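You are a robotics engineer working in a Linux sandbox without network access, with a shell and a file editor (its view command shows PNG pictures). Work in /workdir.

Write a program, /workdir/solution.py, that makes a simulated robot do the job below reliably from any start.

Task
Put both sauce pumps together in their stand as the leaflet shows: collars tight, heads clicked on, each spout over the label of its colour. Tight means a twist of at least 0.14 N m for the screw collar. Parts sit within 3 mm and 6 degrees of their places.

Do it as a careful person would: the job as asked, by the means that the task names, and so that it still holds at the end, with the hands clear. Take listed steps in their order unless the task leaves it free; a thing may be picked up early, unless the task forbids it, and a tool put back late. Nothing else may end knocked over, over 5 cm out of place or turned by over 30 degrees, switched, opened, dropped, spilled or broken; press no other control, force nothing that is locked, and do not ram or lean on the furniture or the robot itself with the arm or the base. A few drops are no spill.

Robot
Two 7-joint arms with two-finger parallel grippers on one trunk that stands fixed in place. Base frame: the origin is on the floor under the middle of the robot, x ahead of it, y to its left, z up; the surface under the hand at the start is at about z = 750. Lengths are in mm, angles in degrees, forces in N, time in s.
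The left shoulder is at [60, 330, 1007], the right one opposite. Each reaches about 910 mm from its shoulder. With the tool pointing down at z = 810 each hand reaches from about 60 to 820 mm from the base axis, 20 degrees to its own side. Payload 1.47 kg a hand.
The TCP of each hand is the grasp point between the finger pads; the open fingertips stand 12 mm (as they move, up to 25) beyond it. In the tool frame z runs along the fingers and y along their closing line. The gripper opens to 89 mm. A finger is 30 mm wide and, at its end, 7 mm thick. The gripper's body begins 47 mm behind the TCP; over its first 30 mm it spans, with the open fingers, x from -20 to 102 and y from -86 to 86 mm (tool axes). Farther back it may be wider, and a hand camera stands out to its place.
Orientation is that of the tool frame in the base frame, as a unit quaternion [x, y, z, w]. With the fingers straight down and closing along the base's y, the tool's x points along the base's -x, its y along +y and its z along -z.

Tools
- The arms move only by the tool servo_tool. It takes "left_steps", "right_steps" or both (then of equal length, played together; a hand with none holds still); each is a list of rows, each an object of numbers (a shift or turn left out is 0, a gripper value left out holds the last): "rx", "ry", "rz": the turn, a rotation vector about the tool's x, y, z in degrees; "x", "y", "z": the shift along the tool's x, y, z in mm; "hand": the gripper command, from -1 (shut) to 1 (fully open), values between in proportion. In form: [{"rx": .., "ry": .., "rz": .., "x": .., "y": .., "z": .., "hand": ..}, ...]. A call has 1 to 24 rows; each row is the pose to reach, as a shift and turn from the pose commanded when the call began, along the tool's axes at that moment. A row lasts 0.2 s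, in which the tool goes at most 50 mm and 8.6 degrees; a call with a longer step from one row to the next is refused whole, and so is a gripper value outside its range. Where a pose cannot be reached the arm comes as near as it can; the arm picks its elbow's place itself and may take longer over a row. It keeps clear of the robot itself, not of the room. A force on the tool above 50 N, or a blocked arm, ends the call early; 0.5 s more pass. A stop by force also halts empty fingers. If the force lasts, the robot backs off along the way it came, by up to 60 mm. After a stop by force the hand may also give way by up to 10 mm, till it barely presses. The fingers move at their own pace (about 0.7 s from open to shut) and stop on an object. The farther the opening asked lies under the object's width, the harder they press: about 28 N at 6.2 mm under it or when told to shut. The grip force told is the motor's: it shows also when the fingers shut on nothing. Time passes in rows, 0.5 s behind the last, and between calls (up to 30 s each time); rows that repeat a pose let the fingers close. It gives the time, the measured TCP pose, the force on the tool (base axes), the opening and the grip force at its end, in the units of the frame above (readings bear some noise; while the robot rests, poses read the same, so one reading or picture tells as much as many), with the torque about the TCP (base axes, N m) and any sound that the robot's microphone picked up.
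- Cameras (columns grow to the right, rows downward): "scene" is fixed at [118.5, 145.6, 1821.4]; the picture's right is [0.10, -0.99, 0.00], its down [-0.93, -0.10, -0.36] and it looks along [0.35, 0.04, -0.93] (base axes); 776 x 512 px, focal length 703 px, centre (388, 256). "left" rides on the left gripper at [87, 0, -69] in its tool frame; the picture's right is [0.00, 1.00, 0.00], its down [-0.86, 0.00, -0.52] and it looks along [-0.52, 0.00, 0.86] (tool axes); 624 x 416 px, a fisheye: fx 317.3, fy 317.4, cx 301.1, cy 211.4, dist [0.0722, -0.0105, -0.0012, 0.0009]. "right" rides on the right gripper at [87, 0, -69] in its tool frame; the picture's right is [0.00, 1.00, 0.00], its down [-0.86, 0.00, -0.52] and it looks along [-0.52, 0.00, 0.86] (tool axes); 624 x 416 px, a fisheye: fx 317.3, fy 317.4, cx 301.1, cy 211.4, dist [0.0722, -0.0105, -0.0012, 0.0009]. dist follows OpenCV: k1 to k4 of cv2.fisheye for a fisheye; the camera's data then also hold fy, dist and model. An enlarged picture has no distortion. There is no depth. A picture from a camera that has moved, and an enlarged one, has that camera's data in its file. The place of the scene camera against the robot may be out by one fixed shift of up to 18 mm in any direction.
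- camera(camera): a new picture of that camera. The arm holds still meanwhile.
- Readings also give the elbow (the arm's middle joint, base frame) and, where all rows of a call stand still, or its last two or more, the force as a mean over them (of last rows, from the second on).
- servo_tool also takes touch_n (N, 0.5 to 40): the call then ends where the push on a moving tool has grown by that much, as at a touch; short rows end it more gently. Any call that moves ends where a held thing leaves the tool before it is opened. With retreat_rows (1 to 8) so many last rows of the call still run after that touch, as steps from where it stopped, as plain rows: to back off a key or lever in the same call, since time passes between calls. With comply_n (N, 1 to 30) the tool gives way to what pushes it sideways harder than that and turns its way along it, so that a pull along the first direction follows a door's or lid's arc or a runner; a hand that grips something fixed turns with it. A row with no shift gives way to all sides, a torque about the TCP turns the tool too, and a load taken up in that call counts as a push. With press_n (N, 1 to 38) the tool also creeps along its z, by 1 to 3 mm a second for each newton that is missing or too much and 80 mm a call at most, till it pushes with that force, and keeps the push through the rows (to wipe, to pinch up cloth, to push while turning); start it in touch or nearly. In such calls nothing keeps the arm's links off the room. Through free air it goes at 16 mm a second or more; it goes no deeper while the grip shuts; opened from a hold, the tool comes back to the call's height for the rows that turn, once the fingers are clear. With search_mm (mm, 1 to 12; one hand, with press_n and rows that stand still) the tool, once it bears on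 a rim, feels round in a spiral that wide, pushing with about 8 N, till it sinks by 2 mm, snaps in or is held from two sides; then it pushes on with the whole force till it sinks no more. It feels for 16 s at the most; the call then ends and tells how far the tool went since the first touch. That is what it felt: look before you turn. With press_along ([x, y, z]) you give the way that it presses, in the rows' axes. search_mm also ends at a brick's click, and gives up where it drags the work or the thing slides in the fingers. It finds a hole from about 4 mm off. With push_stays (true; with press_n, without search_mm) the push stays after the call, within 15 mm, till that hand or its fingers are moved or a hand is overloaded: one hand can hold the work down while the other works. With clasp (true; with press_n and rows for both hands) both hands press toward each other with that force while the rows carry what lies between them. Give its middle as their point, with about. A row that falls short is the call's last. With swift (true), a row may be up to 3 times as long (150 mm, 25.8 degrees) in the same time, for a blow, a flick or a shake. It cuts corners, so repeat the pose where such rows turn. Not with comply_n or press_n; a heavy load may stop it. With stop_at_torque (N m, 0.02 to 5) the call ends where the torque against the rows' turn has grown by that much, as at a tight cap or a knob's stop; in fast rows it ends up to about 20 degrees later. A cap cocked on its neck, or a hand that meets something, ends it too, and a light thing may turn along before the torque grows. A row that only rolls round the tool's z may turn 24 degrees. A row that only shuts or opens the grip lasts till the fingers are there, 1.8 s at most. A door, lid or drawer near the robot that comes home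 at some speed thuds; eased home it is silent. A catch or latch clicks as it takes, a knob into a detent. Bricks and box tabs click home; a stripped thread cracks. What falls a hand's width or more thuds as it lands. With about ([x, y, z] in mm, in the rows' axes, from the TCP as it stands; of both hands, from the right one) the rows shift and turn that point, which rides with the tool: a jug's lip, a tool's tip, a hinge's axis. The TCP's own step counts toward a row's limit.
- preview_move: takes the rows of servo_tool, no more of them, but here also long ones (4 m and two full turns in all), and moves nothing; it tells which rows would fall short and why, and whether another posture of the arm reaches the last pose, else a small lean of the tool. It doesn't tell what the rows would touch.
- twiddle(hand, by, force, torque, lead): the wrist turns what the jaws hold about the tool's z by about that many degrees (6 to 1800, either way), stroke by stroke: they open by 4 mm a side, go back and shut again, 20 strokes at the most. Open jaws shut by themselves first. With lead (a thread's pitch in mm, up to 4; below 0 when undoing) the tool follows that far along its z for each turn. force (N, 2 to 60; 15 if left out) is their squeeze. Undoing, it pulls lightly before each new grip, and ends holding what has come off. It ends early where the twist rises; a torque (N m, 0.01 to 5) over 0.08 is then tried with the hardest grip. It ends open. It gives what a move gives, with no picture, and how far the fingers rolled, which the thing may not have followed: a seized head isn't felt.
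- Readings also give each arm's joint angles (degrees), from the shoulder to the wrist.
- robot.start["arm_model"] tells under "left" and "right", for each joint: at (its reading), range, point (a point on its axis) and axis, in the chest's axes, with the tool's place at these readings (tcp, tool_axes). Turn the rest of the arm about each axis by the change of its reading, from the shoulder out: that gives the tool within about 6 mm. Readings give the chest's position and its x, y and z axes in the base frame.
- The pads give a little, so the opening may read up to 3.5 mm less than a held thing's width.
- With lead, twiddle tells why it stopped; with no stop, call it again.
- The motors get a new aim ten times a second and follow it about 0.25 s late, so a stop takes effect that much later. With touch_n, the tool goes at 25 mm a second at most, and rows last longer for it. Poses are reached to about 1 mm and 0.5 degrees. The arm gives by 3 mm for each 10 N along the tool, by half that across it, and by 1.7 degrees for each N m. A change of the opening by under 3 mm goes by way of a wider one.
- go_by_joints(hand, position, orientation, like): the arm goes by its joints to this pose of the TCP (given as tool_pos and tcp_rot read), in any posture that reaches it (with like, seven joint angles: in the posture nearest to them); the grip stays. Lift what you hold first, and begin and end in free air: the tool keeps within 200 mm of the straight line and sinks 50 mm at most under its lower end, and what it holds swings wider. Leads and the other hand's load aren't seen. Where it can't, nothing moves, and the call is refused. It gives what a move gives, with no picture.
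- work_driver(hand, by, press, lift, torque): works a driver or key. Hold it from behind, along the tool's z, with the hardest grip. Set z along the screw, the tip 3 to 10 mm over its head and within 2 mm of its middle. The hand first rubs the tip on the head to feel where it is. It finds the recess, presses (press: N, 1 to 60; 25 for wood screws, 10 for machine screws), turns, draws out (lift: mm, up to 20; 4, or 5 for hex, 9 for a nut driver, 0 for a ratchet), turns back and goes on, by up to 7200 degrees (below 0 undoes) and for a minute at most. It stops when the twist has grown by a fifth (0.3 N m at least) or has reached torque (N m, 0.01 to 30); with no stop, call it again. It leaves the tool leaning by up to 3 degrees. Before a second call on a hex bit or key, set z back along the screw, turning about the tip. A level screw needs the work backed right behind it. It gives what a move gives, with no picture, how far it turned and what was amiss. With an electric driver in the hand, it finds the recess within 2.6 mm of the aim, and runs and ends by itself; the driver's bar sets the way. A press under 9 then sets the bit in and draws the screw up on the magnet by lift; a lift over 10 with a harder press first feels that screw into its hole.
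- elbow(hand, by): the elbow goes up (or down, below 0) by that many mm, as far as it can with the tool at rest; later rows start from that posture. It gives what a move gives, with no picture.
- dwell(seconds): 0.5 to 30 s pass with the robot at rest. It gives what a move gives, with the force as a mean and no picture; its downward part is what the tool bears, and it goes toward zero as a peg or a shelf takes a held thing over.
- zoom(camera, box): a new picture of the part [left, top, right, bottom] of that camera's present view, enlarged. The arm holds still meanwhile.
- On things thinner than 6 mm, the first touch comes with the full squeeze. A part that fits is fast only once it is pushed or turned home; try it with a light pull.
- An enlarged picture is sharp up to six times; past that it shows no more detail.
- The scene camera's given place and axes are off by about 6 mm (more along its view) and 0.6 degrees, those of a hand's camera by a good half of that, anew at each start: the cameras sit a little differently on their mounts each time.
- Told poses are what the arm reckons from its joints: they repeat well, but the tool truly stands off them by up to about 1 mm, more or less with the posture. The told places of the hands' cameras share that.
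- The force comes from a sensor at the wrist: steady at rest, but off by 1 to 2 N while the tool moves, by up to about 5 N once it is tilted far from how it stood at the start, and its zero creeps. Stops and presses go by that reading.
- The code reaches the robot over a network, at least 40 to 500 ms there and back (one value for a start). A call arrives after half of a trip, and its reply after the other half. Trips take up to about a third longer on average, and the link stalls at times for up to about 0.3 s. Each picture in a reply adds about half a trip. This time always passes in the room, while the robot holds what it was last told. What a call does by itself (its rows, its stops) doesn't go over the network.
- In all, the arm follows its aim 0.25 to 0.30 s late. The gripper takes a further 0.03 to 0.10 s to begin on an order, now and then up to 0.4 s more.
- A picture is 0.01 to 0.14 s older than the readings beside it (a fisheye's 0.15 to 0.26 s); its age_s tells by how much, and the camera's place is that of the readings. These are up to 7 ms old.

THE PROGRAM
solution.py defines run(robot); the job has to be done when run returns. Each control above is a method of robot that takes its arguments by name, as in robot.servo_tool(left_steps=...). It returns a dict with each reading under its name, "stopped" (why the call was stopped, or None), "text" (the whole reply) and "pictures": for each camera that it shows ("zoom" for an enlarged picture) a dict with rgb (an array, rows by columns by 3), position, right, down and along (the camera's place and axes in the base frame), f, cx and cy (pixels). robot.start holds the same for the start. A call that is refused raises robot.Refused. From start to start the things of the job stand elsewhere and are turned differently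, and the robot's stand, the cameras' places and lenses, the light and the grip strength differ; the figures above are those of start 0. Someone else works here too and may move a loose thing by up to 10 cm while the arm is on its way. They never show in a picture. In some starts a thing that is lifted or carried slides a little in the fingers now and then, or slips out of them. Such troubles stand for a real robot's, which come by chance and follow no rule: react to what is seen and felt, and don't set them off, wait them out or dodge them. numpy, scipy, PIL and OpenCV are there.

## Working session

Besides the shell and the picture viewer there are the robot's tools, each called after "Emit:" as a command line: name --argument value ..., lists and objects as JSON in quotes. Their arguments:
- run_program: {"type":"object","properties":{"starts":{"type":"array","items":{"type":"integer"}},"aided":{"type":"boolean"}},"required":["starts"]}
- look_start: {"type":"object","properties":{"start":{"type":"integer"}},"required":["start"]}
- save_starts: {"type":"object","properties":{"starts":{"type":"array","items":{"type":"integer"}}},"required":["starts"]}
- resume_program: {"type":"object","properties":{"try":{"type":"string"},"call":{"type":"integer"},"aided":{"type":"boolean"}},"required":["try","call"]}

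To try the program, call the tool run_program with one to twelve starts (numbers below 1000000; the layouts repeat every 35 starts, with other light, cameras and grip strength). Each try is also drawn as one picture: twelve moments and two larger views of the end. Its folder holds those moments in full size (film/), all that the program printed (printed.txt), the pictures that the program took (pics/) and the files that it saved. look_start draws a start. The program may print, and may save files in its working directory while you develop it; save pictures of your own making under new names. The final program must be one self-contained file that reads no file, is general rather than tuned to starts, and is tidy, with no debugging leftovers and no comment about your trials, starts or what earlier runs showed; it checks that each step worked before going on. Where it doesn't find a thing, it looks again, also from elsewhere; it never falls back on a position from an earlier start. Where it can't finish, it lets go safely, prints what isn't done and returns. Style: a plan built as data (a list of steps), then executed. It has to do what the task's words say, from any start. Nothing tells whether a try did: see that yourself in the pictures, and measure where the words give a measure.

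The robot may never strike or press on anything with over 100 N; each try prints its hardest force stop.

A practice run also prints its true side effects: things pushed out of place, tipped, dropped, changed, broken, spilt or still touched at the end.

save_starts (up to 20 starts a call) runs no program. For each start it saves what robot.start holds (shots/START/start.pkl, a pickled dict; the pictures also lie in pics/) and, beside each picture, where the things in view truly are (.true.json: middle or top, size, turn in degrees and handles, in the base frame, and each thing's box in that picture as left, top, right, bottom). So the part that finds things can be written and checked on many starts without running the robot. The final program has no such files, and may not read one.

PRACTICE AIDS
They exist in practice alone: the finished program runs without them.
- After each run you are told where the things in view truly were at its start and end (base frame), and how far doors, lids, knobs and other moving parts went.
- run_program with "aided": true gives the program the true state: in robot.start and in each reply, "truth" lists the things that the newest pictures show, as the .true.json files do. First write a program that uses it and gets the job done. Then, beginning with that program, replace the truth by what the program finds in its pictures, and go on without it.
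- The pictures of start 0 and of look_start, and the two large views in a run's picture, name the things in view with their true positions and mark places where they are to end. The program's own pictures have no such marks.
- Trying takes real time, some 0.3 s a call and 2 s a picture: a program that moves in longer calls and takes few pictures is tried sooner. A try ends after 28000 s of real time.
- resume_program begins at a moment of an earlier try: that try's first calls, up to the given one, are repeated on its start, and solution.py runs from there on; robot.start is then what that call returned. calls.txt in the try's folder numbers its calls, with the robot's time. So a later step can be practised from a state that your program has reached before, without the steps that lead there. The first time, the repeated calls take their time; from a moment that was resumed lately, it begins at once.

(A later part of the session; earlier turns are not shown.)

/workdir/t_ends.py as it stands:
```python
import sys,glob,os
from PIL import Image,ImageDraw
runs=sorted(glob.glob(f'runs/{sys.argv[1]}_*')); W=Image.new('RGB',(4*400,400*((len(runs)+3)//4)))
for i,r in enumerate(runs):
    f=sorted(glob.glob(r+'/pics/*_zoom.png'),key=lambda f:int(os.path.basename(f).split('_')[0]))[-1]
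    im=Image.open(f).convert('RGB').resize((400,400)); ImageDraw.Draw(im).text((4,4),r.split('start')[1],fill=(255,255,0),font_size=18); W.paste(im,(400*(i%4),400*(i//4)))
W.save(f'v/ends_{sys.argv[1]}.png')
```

Emit:
run_program --starts '[875015,875030,875001,875002,875004,875007,875008,875011,875012,875024,875027,875029]'

```text
start 875015: the program ran to its end; ended at 1290 s after 613 calls; force stops 0; side effects: none; picture: runs/035_start875015/film.png
truly, at the start (base frame, mm): pump stand middle [548.0, 75.0, 774.0], turned -84.0 degrees; sauce jar middle [662.0, 455.0, 801.0], turned 63.0 degrees; jar lid middle [410.0, 448.0, 767.0], turned 2.0 degrees; pump barrel middle [668.0, -176.0, 803.0], turned -88.0 degrees; valve ball middle [438.0, -239.0, 773.0], turned 76.0 degrees; pump spring middle [539.0, -273.0, 789.0], turned 10.0 degrees; pump plunger middle [387.0, 72.0, 784.0], turned -130.0 degrees; sauce jar middle [635.0, 327.0, 802.0], turned -15.0 degrees; jar lid middle [448.0, 245.0, 765.0], turned -50.0 degrees; pump barrel middle [575.0, -385.0, 803.0], turned 49.0 degrees; valve ball middle [626.0, -365.0, 757.0], turned 109.0 degrees; pump spring middle [680.0, 67.0, 781.0], turned -58.0 degrees; pump plunger middle [440.0, 15.0, 784.0], turned -166.0 degrees; screw collar middle [602.0, -296.0, 766.0], turned -39.0 degrees; red pump head middle [584.0, -117.0, 770.0], turned 179.0 degrees; screw collar middle [467.0, -426.0, 758.0], turned -51.0 degrees
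truly, at the end (base frame, mm): pump stand middle [548.0, 75.0, 774.0], turned -84.0 degrees; sauce jar middle [553.0, 29.0, 802.0], turned 95.0 degrees; jar lid middle [553.0, 29.0, 849.0], turned -85.0 degrees; pump barrel middle [553.0, 29.0, 819.0], turned 94.0 degrees; valve ball middle [543.0, 121.0, 775.0], turned -151.0 degrees; pump spring middle [553.0, 29.0, 806.0], turned 41.0 degrees; pump plunger middle [543.0, 122.0, 871.0], turned 71.0 degrees; sauce jar middle [543.0, 121.0, 802.0], turned 95.0 degrees; jar lid middle [544.0, 121.0, 849.0], turned 95.0 degrees; pump barrel middle [543.0, 121.0, 819.0], turned 94.0 degrees; valve ball middle [553.0, 29.0, 775.0], turned -110.0 degrees; pump spring middle [543.0, 121.0, 806.0], turned 142.0 degrees; pump plunger middle [553.0, 29.0, 871.0], turned 17.0 degrees; screw collar middle [553.0, 29.0, 868.0], turned 0.0 degrees; red pump head middle [520.0, 119.0, 906.0], turned -84.0 degrees; screw collar middle [543.0, 121.0, 868.0], turned -3.0 degrees
Both pumps are put together.

start 875030: the program ran to its end; ended at 1165 s after 592 calls; force stops 0; side effects: none; picture: runs/035_start875030/film.png
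truly, at the start (base frame, mm): pump stand middle [643.0, 293.0, 774.0], turned -175.0 degrees; sauce jar middle [514.0, 525.0, 802.0], turned -95.0 degrees; jar lid middle [649.0, 486.0, 767.0], turned -42.0 degrees; pump barrel middle [423.0, 103.0, 803.0], turned -129.0 degrees; valve ball middle [578.0, 181.0, 757.0], turned 61.0 degrees; pump spring middle [539.0, 435.0, 781.0], turned -120.0 degrees; pump plunger middle [730.0, 19.0, 784.0], turned -24.0 degrees; sauce jar middle [602.0, 658.0, 802.0], turned 8.0 degrees; jar lid middle [445.0, 309.0, 759.0], turned 157.0 degrees; pump barrel middle [524.0, 177.0, 803.0], turned 43.0 degrees; valve ball middle [473.0, 206.0, 757.0], turned -37.0 degrees; pump spring middle [699.0, -174.0, 781.0], turned 14.0 degrees; pump plunger middle [488.0, 43.0, 792.0], turned -78.0 degrees; screw collar middle [624.0, 104.0, 766.0], turned 174.0 degrees; red pump head middle [517.0, -214.0, 762.0], turned -145.0 degrees; screw collar middle [629.0, -27.0, 766.0], turned 138.0 degrees
truly, at the end (base frame, mm): pump stand middle [643.0, 293.0, 774.0], turned -175.0 degrees; sauce jar middle [597.0, 289.0, 802.0], turned 4.0 degrees; jar lid middle [597.0, 289.0, 849.0], turned 3.0 degrees; pump barrel middle [689.0, 296.0, 819.0], turned -85.0 degrees; pump spring middle [689.0, 296.0, 806.0], turned -132.0 degrees; sauce jar middle [689.0, 296.0, 802.0], turned 4.0 degrees; jar lid middle [689.0, 296.0, 849.0], turned 3.0 degrees; pump barrel middle [597.0, 289.0, 819.0], turned 92.0 degrees; valve ball middle [689.0, 296.0, 775.0], turned 152.0 degrees; pump spring middle [597.0, 289.0, 806.0], turned 134.0 degrees; pump plunger middle [689.0, 296.0, 871.0], turned -62.0 degrees; screw collar middle [689.0, 296.0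, 868.0], turned -146.0 degrees; red pump head middle [687.0, 319.0, 906.0], turned -175.0 degrees; screw collar middle [597.0, 289.0, 868.0], turned -118.0 degrees; green pump head middle [595.0, 312.0, 907.0], turned -175.0 degrees
Both pumps are put together.

start 875001: the program ran to its end; ended at 1486 s after 696 calls; force stops 0; side effects: none; picture: runs/035_start875001/film.png
truly, at the start (base frame, mm): pump stand middle [542.0, 77.0, 774.0], turned 34.0 degrees; sauce jar middle [691.0, 389.0, 798.0], turned -30.0 degrees; jar lid middle [525.0, 551.0, 764.0], turned -70.0 degrees; pump barrel middle [639.0, -359.0, 766.0], turned -177.0 degrees; valve ball middle [488.0, 209.0, 757.0], turned 75.0 degrees; pump spring middle [647.0, -197.0, 789.0], turned -49.0 degrees; pump plunger middle [391.0, 31.0, 784.0], turned -136.0 degrees; sauce jar middle [577.0, 288.0, 799.0], turned -96.0 degrees; jar lid middle [410.0, 448.0, 767.0], turned 0.0 degrees; pump barrel middle [677.0, -130.0, 803.0], turned -180.0 degrees; valve ball middle [362.0, -149.0, 757.0], turned 27.0 degrees; pump spring middle [366.0, -27.0, 781.0], turned -55.0 degrees; pump plunger middle [577.0, -163.0, 792.0], turned 150.0 degrees; screw collar middle [485.0, -288.0, 764.0], turned 59.0 degrees; red pump head middle [418.0, -379.0, 762.0], turned 0.0 degrees; screw collar middle [557.0, -354.0, 758.0], turned 27.0 degrees
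truly, at the end (base frame, mm): pump stand middle [542.0, 77.0, 774.0], turned 34.0 degrees; sauce jar middle [504.0, 51.0, 802.0], turned -147.0 degrees; jar lid middle [504.0, 51.0, 849.0], turned -147.0 degrees; pump barrel middle [581.0, 103.0, 819.0], turned -56.0 degrees; valve ball middle [505.0, 51.0, 775.0], turned -44.0 degrees; pump spring middle [581.0, 103.0, 806.0], turned -74.0 degrees; pump plunger middle [504.0, 51.0, 872.0], turned 62.0 degrees; sauce jar middle [580.0, 103.0, 802.0], turned -147.0 degrees; jar lid middle [580.0, 103.0, 849.0], turned -148.0 degrees; pump barrel middle [505.0, 51.0, 819.0], turned -148.0 degrees; valve ball middle [581.0, 103.0, 775.0], turned 69.0 degrees; pump spring middle [505.0, 52.0, 807.0], turned 131.0 degrees; pump plunger middle [581.0, 103.0, 871.0], turned -158.0 degrees; screw collar middle [581.0, 103.0, 868.0], turned 99.0 degrees; red pump head middle [516.0, 32.0, 907.0], turned 34.0 degrees; screw collar middle [505.0, 51.0, 868.0], turned 60.0 degrees
While trying to fit the lid of the green pump: the lid slipped out of the fingers.
Both pumps are put together.

start 875002: the program ran to its end; ended at 1681 s after 751 calls; force stops 0; side effects: none; picture: runs/035_start875002/film.png
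truly, at the start (base frame, mm): pump stand middle [656.0, 205.0, 774.0], turned -97.0 degrees; sauce jar middle [729.0, 576.0, 800.0], turned -52.0 degrees; jar lid middle [598.0, 541.0, 767.0], turned 105.0 degrees; pump barrel middle [590.0, -63.0, 811.0], turned -28.0 degrees; valve ball middle [476.0, -155.0, 757.0], turned 75.0 degrees; pump spring middle [514.0, 74.0, 781.0], turned -9.0 degrees; pump plunger middle [538.0, 173.0, 784.0], turned -105.0 degrees; sauce jar middle [703.0, 465.0, 802.0], turned -86.0 degrees; jar lid middle [593.0, 436.0, 767.0], turned -77.0 degrees; pump barrel middle [783.0, -350.0, 766.0], turned 5.0 degrees; valve ball middle [764.0, -81.0, 757.0], turned -24.0 degrees; pump spring middle [646.0, 56.0, 781.0], turned -100.0 degrees; pump plunger middle [655.0, -284.0, 758.0], turned 176.0 degrees; screw collar middle [784.0, 190.0, 758.0], turned 81.0 degrees; red pump head middle [571.0, -318.0, 762.0], turned 55.0 degrees; screw collar middle [472.0, -83.0, 762.0], turned 120.0 degrees
truly, at the end (base frame, mm): pump stand middle [656.0, 205.0, 774.0], turned -97.0 degrees; sauce jar middle [650.0, 159.0, 802.0], turned -98.0 degrees; jar lid middle [661.0, 251.0, 849.0], turned 82.0 degrees; pump barrel middle [661.0, 252.0, 819.0], turned 170.0 degrees; valve ball middle [661.0, 252.0, 775.0], turned 156.0 degrees; pump spring middle [661.0, 252.0, 807.0], turned 1.0 degrees; pump plunger middle [661.0, 252.0, 872.0], turned -71.0 degrees; sauce jar middle [661.0, 250.0, 802.0], turned -98.0 degrees; jar lid middle [650.0, 159.0, 849.0], turned -99.0 degrees; pump barrel middle [651.0, 160.0, 819.0], turned -8.0 degrees; pump spring middle [651.0, 160.0, 806.0], turned -90.0 degrees; pump plunger middle [651.0,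 160.0, 871.0], turned -55.0 degrees; screw collar middle [651.0, 160.0, 868.0], turned 13.0 degrees; red pump head middle [637.0, 255.0, 906.0], turned -98.0 degrees; screw collar middle [661.0, 252.0, 868.0], turned -171.0 degrees; green pump head middle [629.0, 164.0, 907.0], turned -98.0 degrees
Both pumps are put together.

start 875004: the program ran to its end; ended at 1238 s after 617 calls; force stops 0; side effects: none; picture: runs/035_start875004/film.png
truly, at the start (base frame, mm): pump stand middle [540.0, 188.0, 774.0], turned 84.0 degrees; sauce jar middle [585.0, 472.0, 802.0], turned 128.0 degrees; jar lid middle [447.0, 409.0, 767.0], turned 20.0 degrees; pump barrel middle [618.0, -42.0, 803.0], turned -3.0 degrees; valve ball middle [476.0, -41.0, 765.0], turned 11.0 degrees; pump spring middle [422.0, 1.0, 789.0], turned 36.0 degrees; pump plunger middle [412.0, 96.0, 784.0], turned -110.0 degrees; sauce jar middle [389.0, 266.0, 794.0], turned -32.0 degrees; jar lid middle [627.0, 606.0, 764.0], turned 34.0 degrees; pump barrel middle [389.0, 160.0, 803.0], turned 68.0 degrees; valve ball middle [469.0, -114.0, 765.0], turned -76.0 degrees; pump spring middle [558.0, -91.0, 789.0], turned 36.0 degrees; pump plunger middle [427.0, -276.0, 784.0], turned 53.0 degrees; screw collar middle [596.0, -284.0, 758.0], turned 97.0 degrees; red pump head middle [433.0, -348.0, 762.0], turned 110.0 degrees; screw collar middle [332.0, -32.0, 766.0], turned -23.0 degrees
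truly, at the end (base frame, mm): pump stand middle [540.0, 188.0, 774.0], turned 84.0 degrees; sauce jar middle [545.0, 234.0, 802.0], turned 83.0 degrees; jar lid middle [535.0, 143.0, 849.0], turned -98.0 degrees; pump barrel middle [545.0, 235.0, 819.0], turned -8.0 degrees; valve ball middle [545.0, 235.0, 775.0], turned -111.0 degrees; pump spring middle [535.0, 143.0, 807.0], turned 74.0 degrees; pump plunger middle [534.0, 142.0, 872.0], turned -103.0 degrees; sauce jar middle [535.0, 142.0, 802.0], turned -97.0 degrees; jar lid middle [545.0, 234.0, 849.0], turned 82.0 degrees; pump barrel middle [535.0, 143.0, 819.0], turned 82.0 degrees; valve ball middle [535.0, 143.0, 775.0], turned -4.0 degrees; pump spring middle [545.0, 235.0, 806.0], turned 53.0 degrees; pump plunger middle [545.0, 235.0, 871.0], turned -102.0 degrees; screw collar middle [545.0, 235.0, 868.0], turned 74.0 degrees; red pump head middle [556.0, 140.0, 908.0], turned 84.0 degrees; screw collar middle [535.0, 143.0, 868.0], turned 4.0 degrees
Both pumps are put together.

start 875007: the program ran to its end; ended at 1437 s after 608 calls; force stops 0; side effects: none; picture: runs/035_start875007/film.png
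truly, at the start (base frame, mm): pump stand middle [530.0, 137.0, 774.0], turned 153.0 degrees; sauce jar middle [659.0, 442.0, 802.0], turned -129.0 degrees; jar lid middle [442.0, 443.0, 767.0], turned 125.0 degrees; pump barrel middle [572.0, -350.0, 803.0], turned -160.0 degrees; valve ball middle [574.0, -59.0, 765.0], turned 29.0 degrees; pump spring middle [374.0, -13.0, 781.0], turned 53.0 degrees; pump plunger middle [672.0, 60.0, 784.0], turned 100.0 degrees; sauce jar middle [578.0, 328.0, 802.0], turned -104.0 degrees; jar lid middle [421.0, 286.0, 764.0], turned 86.0 degrees; pump barrel middle [490.0, -8.0, 803.0], turned 80.0 degrees; valve ball middle [562.0, -263.0, 765.0], turned 81.0 degrees; pump spring middle [526.0, -92.0, 789.0], turned 14.0 degrees; pump plunger middle [666.0, -345.0, 784.0], turned 58.0 degrees; screw collar middle [660.0, -120.0, 763.0], turned 20.0 degrees; red pump head middle [454.0, -88.0, 770.0], turned -100.0 degrees; screw collar middle [459.0, -349.0, 758.0], turned -80.0 degrees
truly, at the end (base frame, mm): pump stand middle [530.0, 137.0, 774.0], turned 153.0 degrees; sauce jar middle [571.0, 116.0, 802.0], turned -28.0 degrees; jar lid middle [571.0, 116.0, 849.0], turned -29.0 degrees; pump barrel middle [489.0, 159.0, 819.0], turned 59.0 degrees; valve ball middle [571.0, 115.0, 775.0], turned -86.0 degrees; pump spring middle [571.0, 116.0, 806.0], turned 57.0 degrees; pump plunger middle [572.0, 116.0, 871.0], turned -80.0 degrees; sauce jar middle [489.0, 159.0, 802.0], turned 152.0 degrees; jar lid middle [489.0, 159.0, 849.0], turned -28.0 degrees; pump barrel middle [571.0, 115.0, 819.0], turned -119.0 degrees; valve ball middle [489.0, 159.0, 775.0], turned 137.0 degrees; pump spring middle [489.0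, 159.0, 806.0], turned -158.0 degrees; pump plunger middle [489.0, 159.0, 871.0], turned -75.0 degrees; screw collar middle [489.0, 159.0, 868.0], turned 173.0 degrees; red pump head middle [582.0, 137.0, 906.0], turned 153.0 degrees; screw collar middle [571.0, 115.0, 868.0], turned 145.0 degrees
Both pumps are put together.

start 875008: the program ran to its end; ended at 1607 s after 828 calls; force stops 0; side effects: none; picture: runs/035_start875008/film.png
truly, at the start (base frame, mm): pump stand middle [616.0, 150.0, 774.0], turned -95.0 degrees; sauce jar middle [636.0, 369.0, 802.0], turned 165.0 degrees; jar lid middle [477.0, 479.0, 767.0], turned 54.0 degrees; pump barrel middle [472.0, 118.0, 803.0], turned 115.0 degrees; valve ball middle [558.0, 6.0, 757.0], turned 116.0 degrees; pump spring middle [585.0, -327.0, 781.0], turned -140.0 degrees; pump plunger middle [649.0, -321.0, 784.0], turned 19.0 degrees; sauce jar middle [456.0, 222.0, 794.0], turned -16.0 degrees; jar lid middle [497.0, 355.0, 767.0], turned -178.0 degrees; pump barrel middle [555.0, -210.0, 811.0], turned 110.0 degrees; valve ball middle [690.0, -73.0, 765.0], turned 132.0 degrees; pump spring middle [543.0, -274.0, 789.0], turned 3.0 degrees; pump plunger middle [422.0, -216.0, 784.0], turned 56.0 degrees; screw collar middle [736.0, 78.0, 758.0], turned 11.0 degrees; red pump head middle [550.0, -151.0, 770.0], turned -96.0 degrees; screw collar middle [759.0, -133.0, 758.0], turned -133.0 degrees
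truly, at the end (base frame, mm): pump stand middle [616.0, 150.0, 774.0], turned -95.0 degrees; sauce jar middle [612.0, 104.0, 802.0], turned -96.0 degrees; jar lid middle [613.0, 105.0, 849.0], turned -96.0 degrees; pump barrel middle [621.0, 196.0, 819.0], turned -96.0 degrees; valve ball middle [621.0, 196.0, 775.0], turned -12.0 degrees; pump spring middle [621.0, 196.0, 806.0], turned -137.0 degrees; pump plunger middle [613.0, 106.0, 871.0], turned -92.0 degrees; sauce jar middle [621.0, 196.0, 802.0], turned -96.0 degrees; jar lid middle [621.0, 196.0, 849.0], turned 83.0 degrees; pump barrel middle [613.0, 105.0, 819.0], turned 83.0 degrees; pump spring middle [612.0, 106.0, 806.0], turned -43.0 degrees; pump plunger middle [621.0, 196.0, 871.0], turned -83.0 degrees; screw collar middle [621.0, 196.0, 868.0], turned 51.0 degrees; red pump head middle [598.0, 198.0, 906.0], turned -95.0 degrees; screw collar middle [613.0, 105.0, 868.0], turned -5.0 degrees; green pump head middle [590.0, 108.0, 906.0], turned -95.0 degrees
While trying to fit the spring of the green pump: the spring slipped out of the fingers.
While trying to fit the spring of the green pump: something is in the way of the spring.
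While trying to fit the spring of the green pump: the spring is not where it was thought to be.
While trying to fit the head of the green pump: the green head is not where it was thought to be.
Both pumps are put together.

start 875011: the program ran to its end; ended at 1530 s after 717 calls; force stops 0; side effects: none; picture: runs/035_start875011/film.png
truly, at the start (base frame, mm): pump stand middle [561.0, 223.0, 774.0], turned 94.0 degrees; sauce jar middle [486.0, 612.0, 802.0], turned -176.0 degrees; jar lid middle [344.0, 580.0, 767.0], turned 15.0 degrees; pump barrel middle [588.0, -155.0, 811.0], turned 137.0 degrees; valve ball middle [381.0, 227.0, 757.0], turned -25.0 degrees; pump spring middle [468.0, -280.0, 781.0], turned -163.0 degrees; pump plunger middle [445.0, 314.0, 784.0], turned 91.0 degrees; sauce jar middle [692.0, 530.0, 794.0], turned 24.0 degrees; jar lid middle [435.0, 410.0, 767.0], turned 98.0 degrees; pump barrel middle [605.0, 84.0, 803.0], turned 90.0 degrees; valve ball middle [493.0, -80.0, 765.0], turned 32.0 degrees; pump spring middle [643.0, 8.0, 759.0], turned 89.0 degrees; pump plunger middle [373.0, 176.0, 784.0], turned 121.0 degrees; screw collar middle [377.0, 282.0, 758.0], turned -76.0 degrees; red pump head middle [327.0, -68.0, 762.0], turned 176.0 degrees; screw collar middle [561.0, -225.0, 758.0], turned 90.0 degrees
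truly, at the end (base frame, mm): pump stand middle [561.0, 223.0, 774.0], turned 94.0 degrees; sauce jar middle [558.0, 268.0, 802.0], turned 93.0 degrees; jar lid middle [564.0, 177.0, 849.0], turned 92.0 degrees; pump barrel middle [557.0, 269.0, 819.0], turned -87.0 degrees; valve ball middle [564.0, 177.0, 775.0], turned 50.0 degrees; pump spring middle [565.0, 178.0, 806.0], turned 118.0 degrees; pump plunger middle [557.0, 269.0, 871.0], turned -100.0 degrees; sauce jar middle [564.0, 177.0, 802.0], turned 93.0 degrees; jar lid middle [558.0, 268.0, 849.0], turned 92.0 degrees; pump barrel middle [564.0, 177.0, 819.0], turned 93.0 degrees; valve ball middle [557.0, 269.0, 775.0], turned -11.0 degrees; pump spring middle [557.0, 269.0, 806.0], turned -81.0 degrees; pump plunger middle [565.0, 178.0, 871.0], turned 136.0 degrees; screw collar middle [564.0, 177.0, 868.0], turned 93.0 degrees; red pump head middle [588.0, 180.0, 907.0], turned 94.0 degrees; screw collar middle [557.0, 269.0, 868.0], turned -9.0 degrees
While trying to fit the collar of the red pump: the collar is not where it was thought to be.
While trying to fit the collar of the green pump: the collar slipped out of the fingers.
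Both pumps are put together.

start 875012: the program ran to its end; ended at 2118 s after 869 calls; force stops 0; side effects: none; picture: runs/035_start875012/film.png
truly, at the start (base frame, mm): pump stand middle [645.0, 147.0, 774.0], turned -108.0 degrees; sauce jar middle [538.0, 558.0, 798.0], turned 85.0 degrees; jar lid middle [492.0, 180.0, 759.0], turned -154.0 degrees; pump barrel middle [528.0, -340.0, 803.0], turned 121.0 degrees; valve ball middle [458.0, 82.0, 757.0], turned 79.0 degrees; pump spring middle [709.0, 5.0, 781.0], turned -24.0 degrees; pump plunger middle [416.0, -231.0, 784.0], turned 34.0 degrees; sauce jar middle [759.0, 440.0, 794.0], turned 73.0 degrees; jar lid middle [466.0, 283.0, 760.0], turned 91.0 degrees; pump barrel middle [443.0, 28.0, 803.0], turned -77.0 degrees; valve ball middle [480.0, -76.0, 765.0], turned 72.0 degrees; pump spring middle [682.0, -82.0, 789.0], turned 71.0 degrees; pump plunger middle [690.0, -346.0, 784.0], turned 126.0 degrees; screw collar middle [452.0, -338.0, 758.0], turned 118.0 degrees; red pump head middle [442.0, -78.0, 770.0], turned 179.0 degrees; screw collar middle [630.0, -295.0, 762.0], turned 19.0 degrees
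truly, at the end (base frame, mm): pump stand middle [645.0, 147.0, 774.0], turned -108.0 degrees; sauce jar middle [659.0, 191.0, 802.0], turned -109.0 degrees; jar lid middle [660.0, 191.0, 849.0], turned 70.0 degrees; pump barrel middle [631.0, 103.0, 819.0], turned 71.0 degrees; valve ball middle [660.0, 191.0, 775.0], turned -154.0 degrees; pump spring middle [631.0, 103.0, 806.0], turned -121.0 degrees; pump plunger middle [659.0, 191.0, 871.0], turned -109.0 degrees; sauce jar middle [631.0, 104.0, 802.0], turned 71.0 degrees; jar lid middle [631.0, 103.0, 849.0], turned 70.0 degrees; pump barrel middle [660.0, 191.0, 819.0], turned -22.0 degrees; valve ball middle [631.0, 103.0, 775.0], turned -124.0 degrees; pump spring middle [660.0, 191.0, 806.0], turned -149.0 degrees; pump plunger middle [631.0, 103.0, 871.0], turned -146.0 degrees; screw collar middle [631.0, 103.0, 868.0], turned -66.0 degrees; red pump head middle [638.0, 198.0, 906.0], turned -108.0 degrees; screw collar middle [660.0, 191.0, 868.0], turned 157.0 degrees
While trying to fit the jar of the green pump: the jar is not where it was thought to be.
While trying to fit the barrel of the green pump: the barrel slipped out of the fingers.
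While trying to fit the barrel of the green pump: the barrel slipped out of the fingers.
While trying to fit the barrel of the green pump: no barrel is in sight that can be taken.
Both pumps are put together.

start 875024: the program ran to its end; ended at 1379 s after 625 calls; force stops 0; side effects: none; picture: runs/035_start875024/film.png
truly, at the start (base frame, mm): pump stand middle [644.0, 309.0, 774.0], turned -87.0 degrees; sauce jar middle [528.0, 545.0, 802.0], turned 131.0 degrees; jar lid middle [546.0, 669.0, 767.0], turned -87.0 degrees; pump barrel middle [773.0, 27.0, 803.0], turned 44.0 degrees; valve ball middle [612.0, -187.0, 757.0], turned -179.0 degrees; pump spring middle [708.0, -18.0, 789.0], turned 149.0 degrees; pump plunger middle [494.0, -142.0, 784.0], turned 6.0 degrees; sauce jar middle [782.0, 584.0, 798.0], turned -157.0 degrees; jar lid middle [514.0, 303.0, 759.0], turned -155.0 degrees; pump barrel middle [664.0, 72.0, 811.0], turned 123.0 degrees; valve ball middle [513.0, -98.0, 765.0], turned -4.0 degrees; pump spring middle [580.0, -2.0, 789.0], turned 63.0 degrees; pump plunger middle [562.0, -87.0, 792.0], turned -19.0 degrees; screw collar middle [612.0, 162.0, 758.0], turned 125.0 degrees; red pump head middle [498.0, 11.0, 770.0], turned 164.0 degrees; screw collar middle [690.0, -180.0, 758.0], turned -110.0 degrees
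truly, at the end (base frame, mm): pump stand middle [644.0, 309.0, 774.0], turned -87.0 degrees; sauce jar middle [642.0, 354.0, 802.0], turned 93.0 degrees; jar lid middle [642.0, 354.0, 849.0], turned -88.0 degrees; pump barrel middle [648.0, 264.0, 819.0], turned 2.0 degrees; valve ball middle [648.0, 264.0, 775.0], turned 129.0 degrees; pump plunger middle [641.0, 354.0, 871.0], turned -130.0 degrees; sauce jar middle [647.0, 263.0, 802.0], turned 93.0 degrees; jar lid middle [648.0, 263.0, 849.0], turned -87.0 degrees; pump barrel middle [642.0, 354.0, 819.0], turned 0.0 degrees; valve ball middle [642.0, 354.0, 775.0], turned 133.0 degrees; pump spring middle [642.0, 354.0, 806.0], turned 79.0 degrees; pump plunger middle [648.0, 264.0, 871.0], turned -167.0 degrees; screw collar middle [642.0, 354.0, 868.0], turned -21.0 degrees; red pump head middle [618.0, 352.0, 906.0], turned -86.0 degrees; screw collar middle [648.0, 264.0, 868.0], turned -168.0 degrees; green pump head middle [625.0, 263.0, 907.0], turned -87.0 degrees
Both pumps are put together.

start 875027: the program ran to its end; ended at 1564 s after 781 calls; force stops 0; side effects: none; picture: runs/035_start875027/film.png
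truly, at the start (base frame, mm): pump stand middle [541.0, 182.0, 774.0], turned -91.0 degrees; sauce jar middle [520.0, 627.0, 799.0], turned 72.0 degrees; jar lid middle [353.0, 557.0, 767.0], turned 9.0 degrees; pump barrel middle [469.0, 42.0, 803.0], turned 27.0 degrees; valve ball middle [350.0, 126.0, 757.0], turned -94.0 degrees; pump spring middle [453.0, -277.0, 759.0], turned -9.0 degrees; pump plunger middle [504.0, 322.0, 784.0], turned 99.0 degrees; sauce jar middle [551.0, 489.0, 802.0], turned -168.0 degrees; jar lid middle [407.0, 251.0, 759.0], turned -102.0 degrees; pump barrel middle [351.0, -76.0, 811.0], turned 40.0 degrees; valve ball middle [507.0, -301.0, 757.0], turned -179.0 degrees; pump spring middle [383.0, 167.0, 781.0], turned 122.0 degrees; pump plunger middle [444.0, 168.0, 784.0], turned 111.0 degrees; screw collar middle [423.0, -286.0, 758.0], turned 8.0 degrees; red pump head middle [404.0, -213.0, 770.0], turned 68.0 degrees; screw collar middle [445.0, -135.0, 766.0], turned 164.0 degrees
truly, at the end (base frame, mm): pump stand middle [541.0, 182.0, 774.0], turned -91.0 degrees; sauce jar middle [540.0, 136.0, 802.0], turned -92.0 degrees; jar lid middle [542.0, 228.0, 849.0], turned -92.0 degrees; pump barrel middle [540.0, 137.0, 819.0], turned -2.0 degrees; valve ball middle [542.0, 228.0, 775.0], turned -91.0 degrees; pump spring middle [540.0, 137.0, 806.0], turned 93.0 degrees; pump plunger middle [540.0, 136.0, 871.0], turned 45.0 degrees; sauce jar middle [542.0, 228.0, 802.0], turned -92.0 degrees; jar lid middle [540.0, 136.0, 849.0], turned 88.0 degrees; pump barrel middle [542.0, 228.0, 819.0], turned -91.0 degrees; valve ball middle [540.0, 137.0, 775.0], turned -92.0 degrees; pump spring middle [542.0, 228.0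, 807.0], turned -30.0 degrees; pump plunger middle [542.0, 228.0, 872.0], turned 170.0 degrees; screw collar middle [540.0, 137.0, 868.0], turned -121.0 degrees; red pump head middle [520.0, 229.0, 907.0], turned -91.0 degrees; screw collar middle [542.0, 228.0, 868.0], turned 60.0 degrees
While trying to fit the spring of the green pump: the spring slipped out of the fingers.
While trying to fit the plunger of the red pump: the plunger is not where it was thought to be.
Both pumps are put together.

start 875029: the program ran to its end; ended at 1254 s after 628 calls; force stops 0; side effects: none; picture: runs/035_start875029/film.png
truly, at the start (base frame, mm): pump stand middle [617.0, 81.0, 774.0], turned -98.0 degrees; sauce jar middle [531.0, 450.0, 802.0], turned -169.0 degrees; jar lid middle [421.0, 408.0, 767.0], turned -64.0 degrees; pump barrel middle [374.0, -248.0, 803.0], turned -78.0 degrees; valve ball middle [466.0, -50.0, 757.0], turned 80.0 degrees; pump spring middle [532.0, -80.0, 781.0], turned 128.0 degrees; pump plunger middle [403.0, -382.0, 784.0], turned -21.0 degrees; sauce jar middle [628.0, 289.0, 802.0], turned 163.0 degrees; jar lid middle [489.0, 236.0, 764.0], turned 12.0 degrees; pump barrel middle [618.0, -399.0, 766.0], turned -95.0 degrees; valve ball middle [533.0, -194.0, 765.0], turned -154.0 degrees; pump spring middle [511.0, -365.0, 781.0], turned -89.0 degrees; pump plunger middle [602.0, -207.0, 792.0], turned -90.0 degrees; screw collar middle [631.0, -91.0, 766.0], turned 136.0 degrees; red pump head middle [479.0, 52.0, 762.0], turned 35.0 degrees; screw collar middle [396.0, -139.0, 766.0], turned 37.0 degrees
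truly, at the end (base frame, mm): pump stand middle [617.0, 81.0, 774.0], turned -98.0 degrees; sauce jar middle [624.0, 127.0, 802.0], turned -99.0 degrees; jar lid middle [611.0, 37.0, 849.0], turned -99.0 degrees; pump barrel middle [624.0, 128.0, 819.0], turned -10.0 degrees; valve ball middle [624.0, 128.0, 775.0], turned -9.0 degrees; pump spring middle [624.0, 128.0, 806.0], turned 134.0 degrees; pump plunger middle [610.0, 38.0, 872.0], turned -149.0 degrees; sauce jar middle [611.0, 36.0, 802.0], turned 81.0 degrees; jar lid middle [624.0, 127.0, 849.0], turned -100.0 degrees; pump barrel middle [611.0, 38.0, 819.0], turned -99.0 degrees; valve ball middle [611.0, 38.0, 775.0], turned 117.0 degrees; pump spring middle [611.0, 38.0, 807.0], turned -58.0 degrees; pump plunger middle [624.0, 128.0, 871.0], turned 170.0 degrees; screw collar middle [611.0, 38.0, 868.0], turned 145.0 degrees; red pump head middle [601.0, 132.0, 906.0], turned -98.0 degrees; screw collar middle [624.0, 128.0, 868.0], turned -101.0 degrees
Both pumps are put together.
```

```bash
cd /workdir && cmp solution.py solution_v11.py && echo same && export OMP_NUM_THREADS=1 OPENBLAS_NUM_THREADS=1 PYTHONPATH=.:$PYTHONPATH && python3 t_ends.py 035 && ls v/ends_035.png && ls && cat t_near.py
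```

```text
same
v/ends_035.png
__pycache__
build.py
dev.py
devlib.py
ed.py
exp
lg.sh
mem.log
memlog.sh
mkresume.py
mont.py
ortho0.py
pics
runs
shots
showfit.py
showrec.py
solution.py
solution_v10.py
solution_v11.py
solution_v9.py
src
src_v10
src_v11
src_v3
src_v4
src_v5
src_v6
src_v7
src_v7b
src_v8
src_v9
start0
t_a.py
t_afar.py
t_b15.py
t_b30.py
t_cal.py
t_cal2.py
t_cal3.py
t_cloud.py
t_col.py
t_col2.py
t_det.py
t_det0.py
t_det2.py
t_dist.py
t_ends.py
t_fit1.py
t_ghost.py
t_h37.py
t_head.py
t_held.py
t_held2.py
t_held3.py
t_held4.py
t_inv.py
t_jar.py
t_last.py
t_lean.py
t_lid14.py
t_low.py
t_low2.py
t_lyjar.py
t_m2.py
t_map.py
t_mat.py
t_mc.py
t_meas.py
t_mem.py
t_near.py
t_open.py
t_p2.py
t_peek.py
t_peek2.py
t_plan.py
t_plu.py
t_re.py
t_reach.py
t_recall.py
t_refit.py
t_scene.py
t_smoke.py
t_spr2.py
t_spring.py
t_str.py
t_take.py
t_vol.py
truth.py
v
import sys,glob,os,json,numpy as np
from PIL import Image,ImageDraw
run=sys.argv[1]; P=np.array(eval(sys.argv[2]),float); half=float(sys.argv[3]) if len(sys.argv)>3 else 30
out=[]
for f in sorted(glob.glob(f'runs/{run}/pics/*_zoom.json'),key=lambda f:int(os.path.basename(f).split('_')[0])):
    d=json.load(open(f)); v=P-d['position']; z=v@d['along']
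    if z<20: continue
    x,y=d['cx']+d['f']*(v@d['right'])/z,d['cy']+d['f']*(v@d['down'])/z
    if 10<x<614 and 10<y<614: out.append((f,x,y,d['f']/z,d['f']))
print(len(out),[(os.path.basename(o[0])[:-10],round(o[4])) for o in out])
out=sorted(out,key=lambda o:-o[3])[:24]; out.sort(key=lambda o:int(os.path.basename(o[0]).split('_')[0]))
W=Image.new('RGB',(6*240,240*((len(out)+5)//6)))
for i,(f,x,y,s,_) in enumerate(out):
    im=Image.open(f[:-4]+'png').convert('RGB').crop((int(x-half*s),int(y-half*s),int(x+half*s),int(y+half*s))).resize((240,240),Image.BICUBIC)
    ImageDraw.Draw(im).text((4,4),os.path.basename(f)[:-10],fill=(255,255,0),font_size=16); W.paste(im,(240*(i%6),240*(i//6)))
W.save('v/near.png')
```

View /workdir/v/ends_035.png

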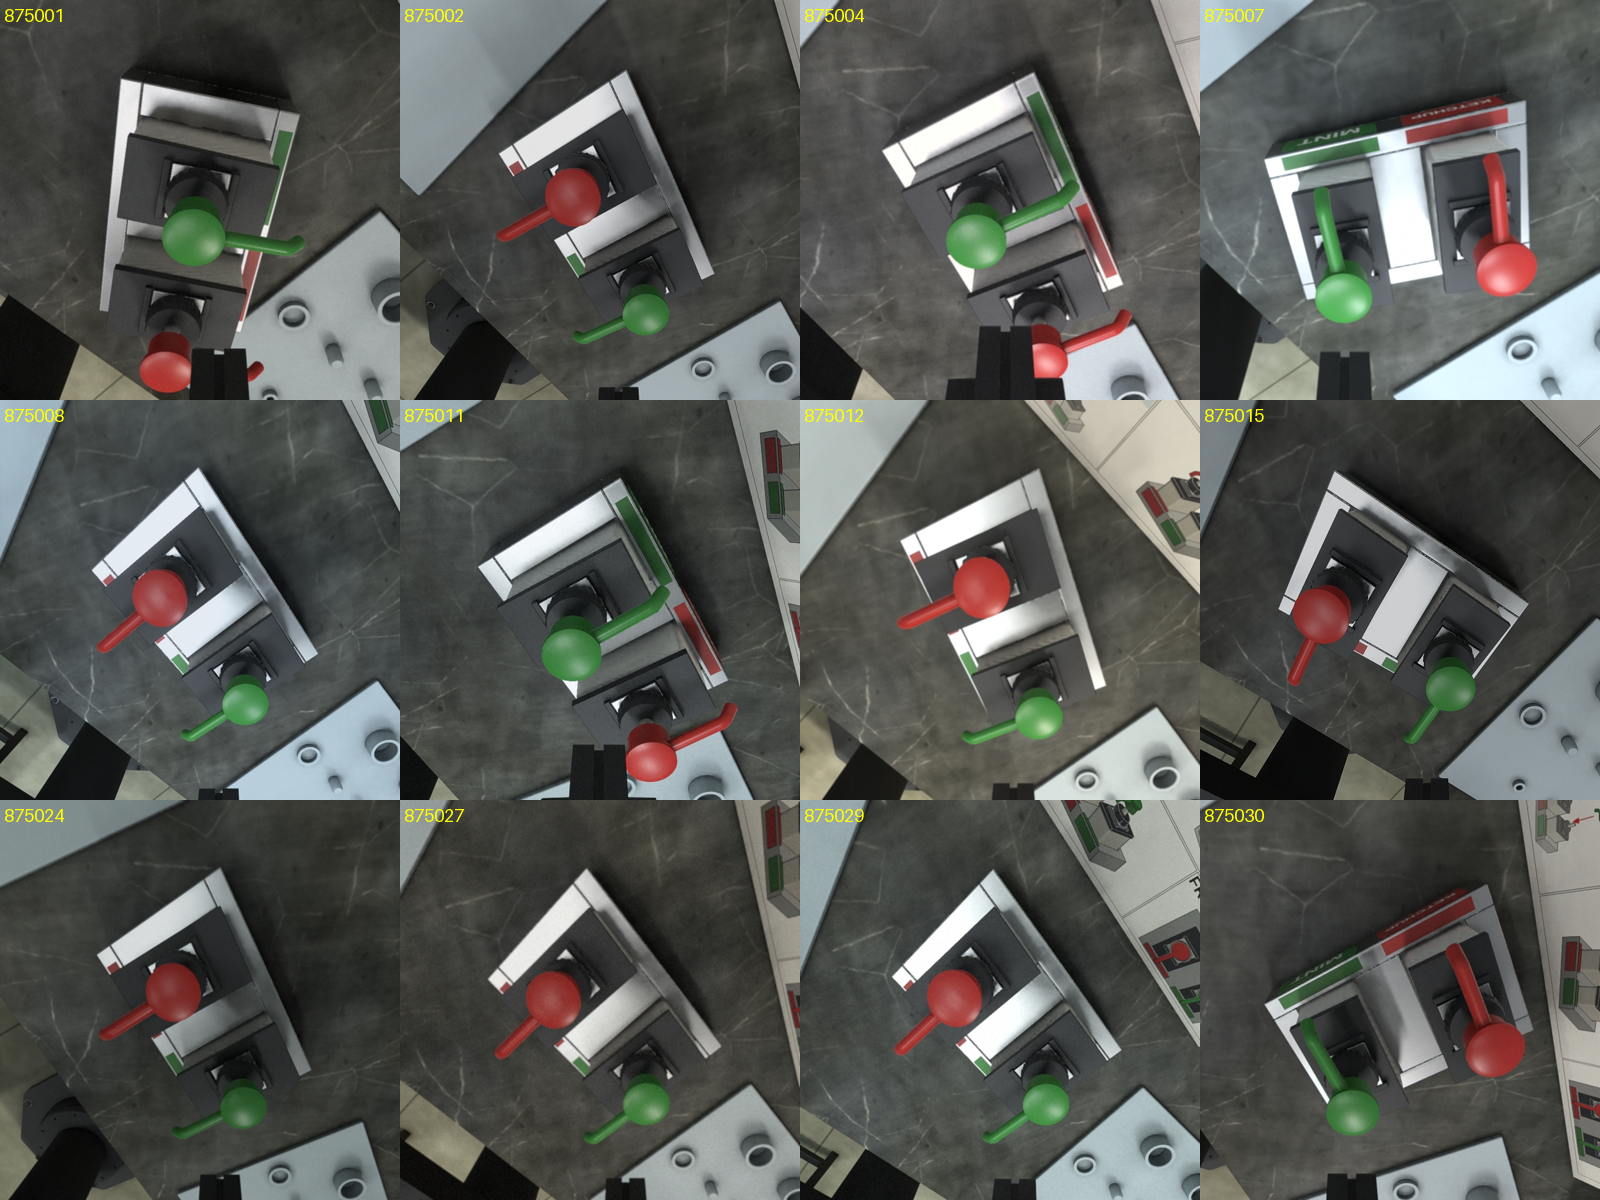

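```bash
cd /workdir && cat t_ends.py && ls runs | tail -40 && ls runs/035* | head -40
```

```text
import sys,glob,os
from PIL import Image,ImageDraw
runs=sorted(glob.glob(f'runs/{sys.argv[1]}_*')); W=Image.new('RGB',(4*400,400*((len(runs)+3)//4)))
for i,r in enumerate(runs):
    f=sorted(glob.glob(r+'/pics/*_zoom.png'),key=lambda f:int(os.path.basename(f).split('_')[0]))[-1]
    im=Image.open(f).convert('RGB').resize((400,400)); ImageDraw.Draw(im).text((4,4),r.split('start')[1],fill=(255,255,0),font_size=18); W.paste(im,(400*(i%4),400*(i//4)))
W.save(f'v/ends_{sys.argv[1]}.png')
029_start350000
029_start350003
029_start350005
029_start350006
029_start350010
029_start350014
029_start350018
029_start350021
029_start350023
029_start350025
029_start350031
029_start350032
030_start350005
031_start350005
032_start179
032_start182
033_start700009
033_start700013
033_start700015
033_start700016
033_start700017
033_start700019
033_start700020
033_start700022
033_start700026
033_start700030
033_start700033
033_start700034
035_start875001
035_start875002
035_start875004
035_start875007
035_start875008
035_start875011
035_start875012
035_start875015
035_start875024
035_start875027
035_start875029
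035_start875030
runs/035_start875001:
calls.txt
film
film.png
pics
printed.txt
solution.py

runs/035_start875002:
calls.txt
film
film.png
pics
printed.txt
solution.py

runs/035_start875004:
calls.txt
film
film.png
pics
printed.txt
solution.py

runs/035_start875007:
calls.txt
film
film.png
pics
printed.txt
solution.py

runs/035_start875008:
calls.txt
film
film.png
pics
printed.txt
solution.py
```

```bash
cd /workdir && cat runs/035_start875004/printed.txt | tail -60; ls runs/035_start875004/film; ls runs/035_start875004/pics | wc -l
```

```text
Both pumps are put together.
00_0s.png
01_31s.png
02_105s.png
03_169s.png
04_221s.png
05_308s.png
06_386s.png
07_533s.png
08_663s.png
09_817s.png
10_1133s.png
11_1238s.png
236
```

```bash
cd /workdir && grep -n "def " solution.py | sed -n 1,260p
```

```text
27:def unit(v):
32:def pose(turn=None, place=(0, 0, 0)):
40:def shift(x=0.0, y=0.0, z=0.0):
44:def spin(axis, degrees):
48:def nudge(six):
53:def carry(frame, points):
57:def carry_each(frames, points):
62:def moved(frame, by):
67:def turn_of(frame):
71:def angle(a, b):
75:def yaw_of(frame):
79:def heading(degrees):
83:def wrap(degrees, period=360.0):
87:def bend(source, target):
95:def upright(x, y, z, yaw=0.0):
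99:def aligned(frame, axis=Z):
104:def tool_pose(place, yaw, pitch=0.0):
111:def small_turns(matrices):
121:    def __init__(self, model, chest):
131:    def forward(self, joints):
146:    def plain_postures(self, targets):
159:    def solve(self, targets, seeds=None, rounds=30):
201:    def __init__(self, step=3.0):
207:    def between(self, a, b, step=None):
212:    def curve(self, places, ways, radius=0.0):
218:    def line(self, a, b, radius=0.0):
221:    def outline(self, xs, ys, z, corner=0.0):
227:    def ring(self, radius, z):
231:    def solid(self, normals, points):
235:    def block(self, xs, ys, zs, edges=True):
246:    def rod(self, radius, a, b, edges=True):
255:    def post(self, radius, low, high, edges=True):
258:    def paint(self, colour, *places):
263:    def middle(self):
267:    def radius(self):
271:    def corners(self):
275:    def hull(self):
278:    def obliqueness(self, eyes):
282:    def solids_at(self, frame):
286:def circle(count):
291:def sleeve(radius, *heights):
295:def lattice(xs, ys, zs):
299:def depth_in(solids, points):
305:def hidden(points, eye, solids):
319:def stand_shape():
331:def jar_shape():
345:def lid_shape():
354:def barrel_shape():
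360:def ball_shape():
366:def spring_shape():
375:def plunger_shape():
381:def collar_shape():
387:def head_shape(colour):
394:def finger_tip(gap):
400:def gripper_shape(gap):
430:    def __init__(self, what, place=None):
442:    def __init__(self, data):
448:    def box(self, centre, half):
460:    def __init__(self, data, lens, tool, gap):
469:    def frame(self):
473:    def eye(self):
477:    def own_solids(self):
482:    def clear(self):
490:    def behind(self, part):
496:    def plane_map(self, corner, z=TABLE):
501:    def flatten(self, image, corner, size, z=TABLE):
506:    def shows(self, points):
510:    def project(self, points):
515:    def shades(self, points):
521:    def colours(self, points):
528:    def __init__(self, robot, side):
538:    def read(self, reply):
539:        def value(name):
547:    def bearing(self, place):
553:    def held(self):
558:    def body(self):
562:    def stretch(self, tools, lift=0.0):
568:    def above(self, tool, floor):
576:    def checked(self, reply, may_stop=False):
586:    def servo(self, rows, **options):
589:    def rest(self, seconds=0.5):
592:    def grip(self, gap):
595:    def follow(self, path, **options):
606:    def miss(self, target):
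611:    def glide(self, target, pace=30.0, **options):
615:    def arc(self, joints, pace):
625:    def jump(self, target, joints):
636:    def zoom(self, centre, half):
642:    def look_at(self, points, margin=0.0):
654:def least_gap(width):
659:def straight(start, target, pace, turn_pace=TURN_PACE):
667:def camera_pose(eye, yaw, pitch):
675:def outline_from(shape, frame, eye, blockers, steepest=0.15):
688:def in_the_way(blockers, eye, shape, frame):
701:    def __init__(self, shape, frame, views, blockers, reach):
733:    def levers(self, anchor):
738:    def agreement(self, moves, width):
743:    def score(self):
750:    def best_guess(self, levers, slack):
759:    def settle(self, levers, move, so_far, slack, widths):
774:def fit(shape, guess, views, slack, blockers=(), reach=6.0, anchor=None):
801:def colour_share(shape, frame, views, blockers=()):
820:    def __init__(self, view):
832:    def patch(self, spot, half):
837:def match_patch(first, second, spot, search):
851:def matching_rays(views, search):
866:def balance_colours(views):
875:def calibrate(views):
881:    def misses(offsets, pairs, rays):
900:def cluster(points, distance):
906:def without_specks(points):
917:    def __init__(self, view):
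941:    def scale(self, z):
955:    def __init__(self, views):
975:    def add(self, total, flat, z):
986:    def condense(self, flats, supports):
998:    def search(self, shape, frames, count, region=None):
1030:def turns(axis, *degrees):
1068:    def flips(self):
1072:    def symmetries(self):
1077:    def round(self):
1080:    def displacement(self, old, new):
1087:    def resting(self, turn):
1092:    def settled(self, frame):
1102:    def tumbled(self):
1111:    def guesses(self, rests, level):
1178:    def shape(self):
1182:    def middle(self):
1186:    def skin(self):
1190:    def corners(self):
1194:    def tilt(self):
1198:    def merit(self):
1203:    def possible(self):
1206:    def accounts_for(self, points):
1215:    def overlaps(self, other):
1222:    def clashes(self, others):
1250:def views_of(place, views):
1256:def belief_in(kind, frame, views, blockers=()):
1265:def examine(kind, guess, views, slack, blockers=(), reach=6.0, anchor=None):
1274:def openness(frame, views, blockers):
1290:def right_way_up(part, views, blockers):
1303:def identify(kind, guess, views, blockers=()):
1315:def scrutinise(part, views, blockers):
1331:def leads(volume, views, kind, rests, known, level, region):
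1341:def candidates(volume, views, kind, groups, count, known, level=GROUND, region=None):
1386:def kind_for(name, colour):
1392:def inside(outline, places):
1398:def find_mats(views, area):
1421:def pillars(points):
1433:    def __init__(self):
1438:    def fitted(self):
1442:    def assembly(self):
1446:    def parts(self):
1449:    def others(self, part):
1452:    def missing(self):
1456:    def obstacles(self, parts):
1459:    def decks(self):
1465:    def ground(self, places, margin=2.0):
1471:    def grounded(self, part):
1479:    def skyline(self, places, reach):
1484:    def relief(self, places):
1502:    def place_stand(self, frame):
1511:    def guides(self, name, colour):
1516:    def mouth(self, name, colour):
1524:    def seat(self, name, colour):
1527:    def open_seats(self):
1533:    def admits(self, part):
1540:    def misfit(self, part, name, colour):
1546:    def install(self, part, name, colour):
1552:    def renew_clutter(self, cloud, concerned):
1559:    def new_heaps(self, concerned):
1569:    def free_spots(self, part):
1586:def opened(width):
1595:    def __init__(self, gap, shutting=False):
1606:    def distances(self, tools, points):
1614:    def crowding(self, tools, points):
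1624:def grasps_of(kind):
1645:def fingertips(widths):
1653:def squared(part):
1689:def posture_costs(hand, tools, lean, lift=26.0):
1700:def access_costs(scene, hand, tools, widths, obstacles, back):
1718:def choose(scene, hands, part, goal, failed=()):
1756:def deliveries(hand, goal, grasps, tips):
1769:def best_deliveries(hand, goal, grasps, tips):
1779:def seat_goal(scene, part, name, colour):
1791:def roomy_spots(scene, hands, part, onward):
1805:def resting_goal(scene, hands, part, rests, onward):
1833:def next_move(scene, hands, part, name, colour, failed):
1860:def anywhere(places):
1867:    def __init__(self, robot):
1872:    def travel(self, hand, target):
1879:    def cross(self, hand, target):
1895:    def low_way(self, hand, joints):
1905:    def carry_low(self, hand, joints):
1914:    def park(self, hand):
1919:    def take_post(self, hand, tools):
1931:    def sighted(self):
1935:    def hands_for(self, place):
1939:    def view_from(self, eyes):
1954:    def close_ups(self, points):
1965:    def survey(self):
1993:    def look_round(self, place):
2000:    def take_in(self, views, concerned=anywhere, rough=False):
2028:    def find_stand(self, volume, views, concerned):
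2041:    def accept(self, hints, views, plain):
2059:    def refit(self, part, views, slack, anchor=None, blockers=None):
2068:    def track(self, part, views):
2081:    def track_load(self, hand, view):
2096:    def track_fitted(self, part, views):
2127:def tool_for(hand, frame):
2133:def lowest_tip(tool, width):
2140:    def __init__(self, robot):
2144:    def close_in(self, hand, part, tool, width, track):
2163:    def snug_way(self, hand, part, tool):
2173:    def pinch(self, hand, part, width):
2178:    def draw_back(self, hand, width):
2183:    def pick(self, move):
2198:    def let_go(self, hand):
2205:    def set_down(self, hand, frame):
2207:        def tool_at(height):
2221:    def line_up(self, hand, name, colour, tool_at):
2240:    def track_guide(self, part, views):
2248:    def insert(self, hand, name, colour, target):
2254:        def tool_at(depth, trial=(0, 0, 0)):
2261:        def depth_now():
2285:    def click(self, hand):
2294:    def bore_is_blue(self, colour):
2308:    def is_seated(self, name, colour):
2321:    def fit_part(self, name, colour):
2350:    def reach_round(self, part, height, width, yaws):
2367:    def tighten(self, colour):
2393:    def aim_spout(self, colour):
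2422:def make_plan():
2438:def free_hands(fitter):
2447:def carry_out(fitter, step):
2468:def run(robot):
```

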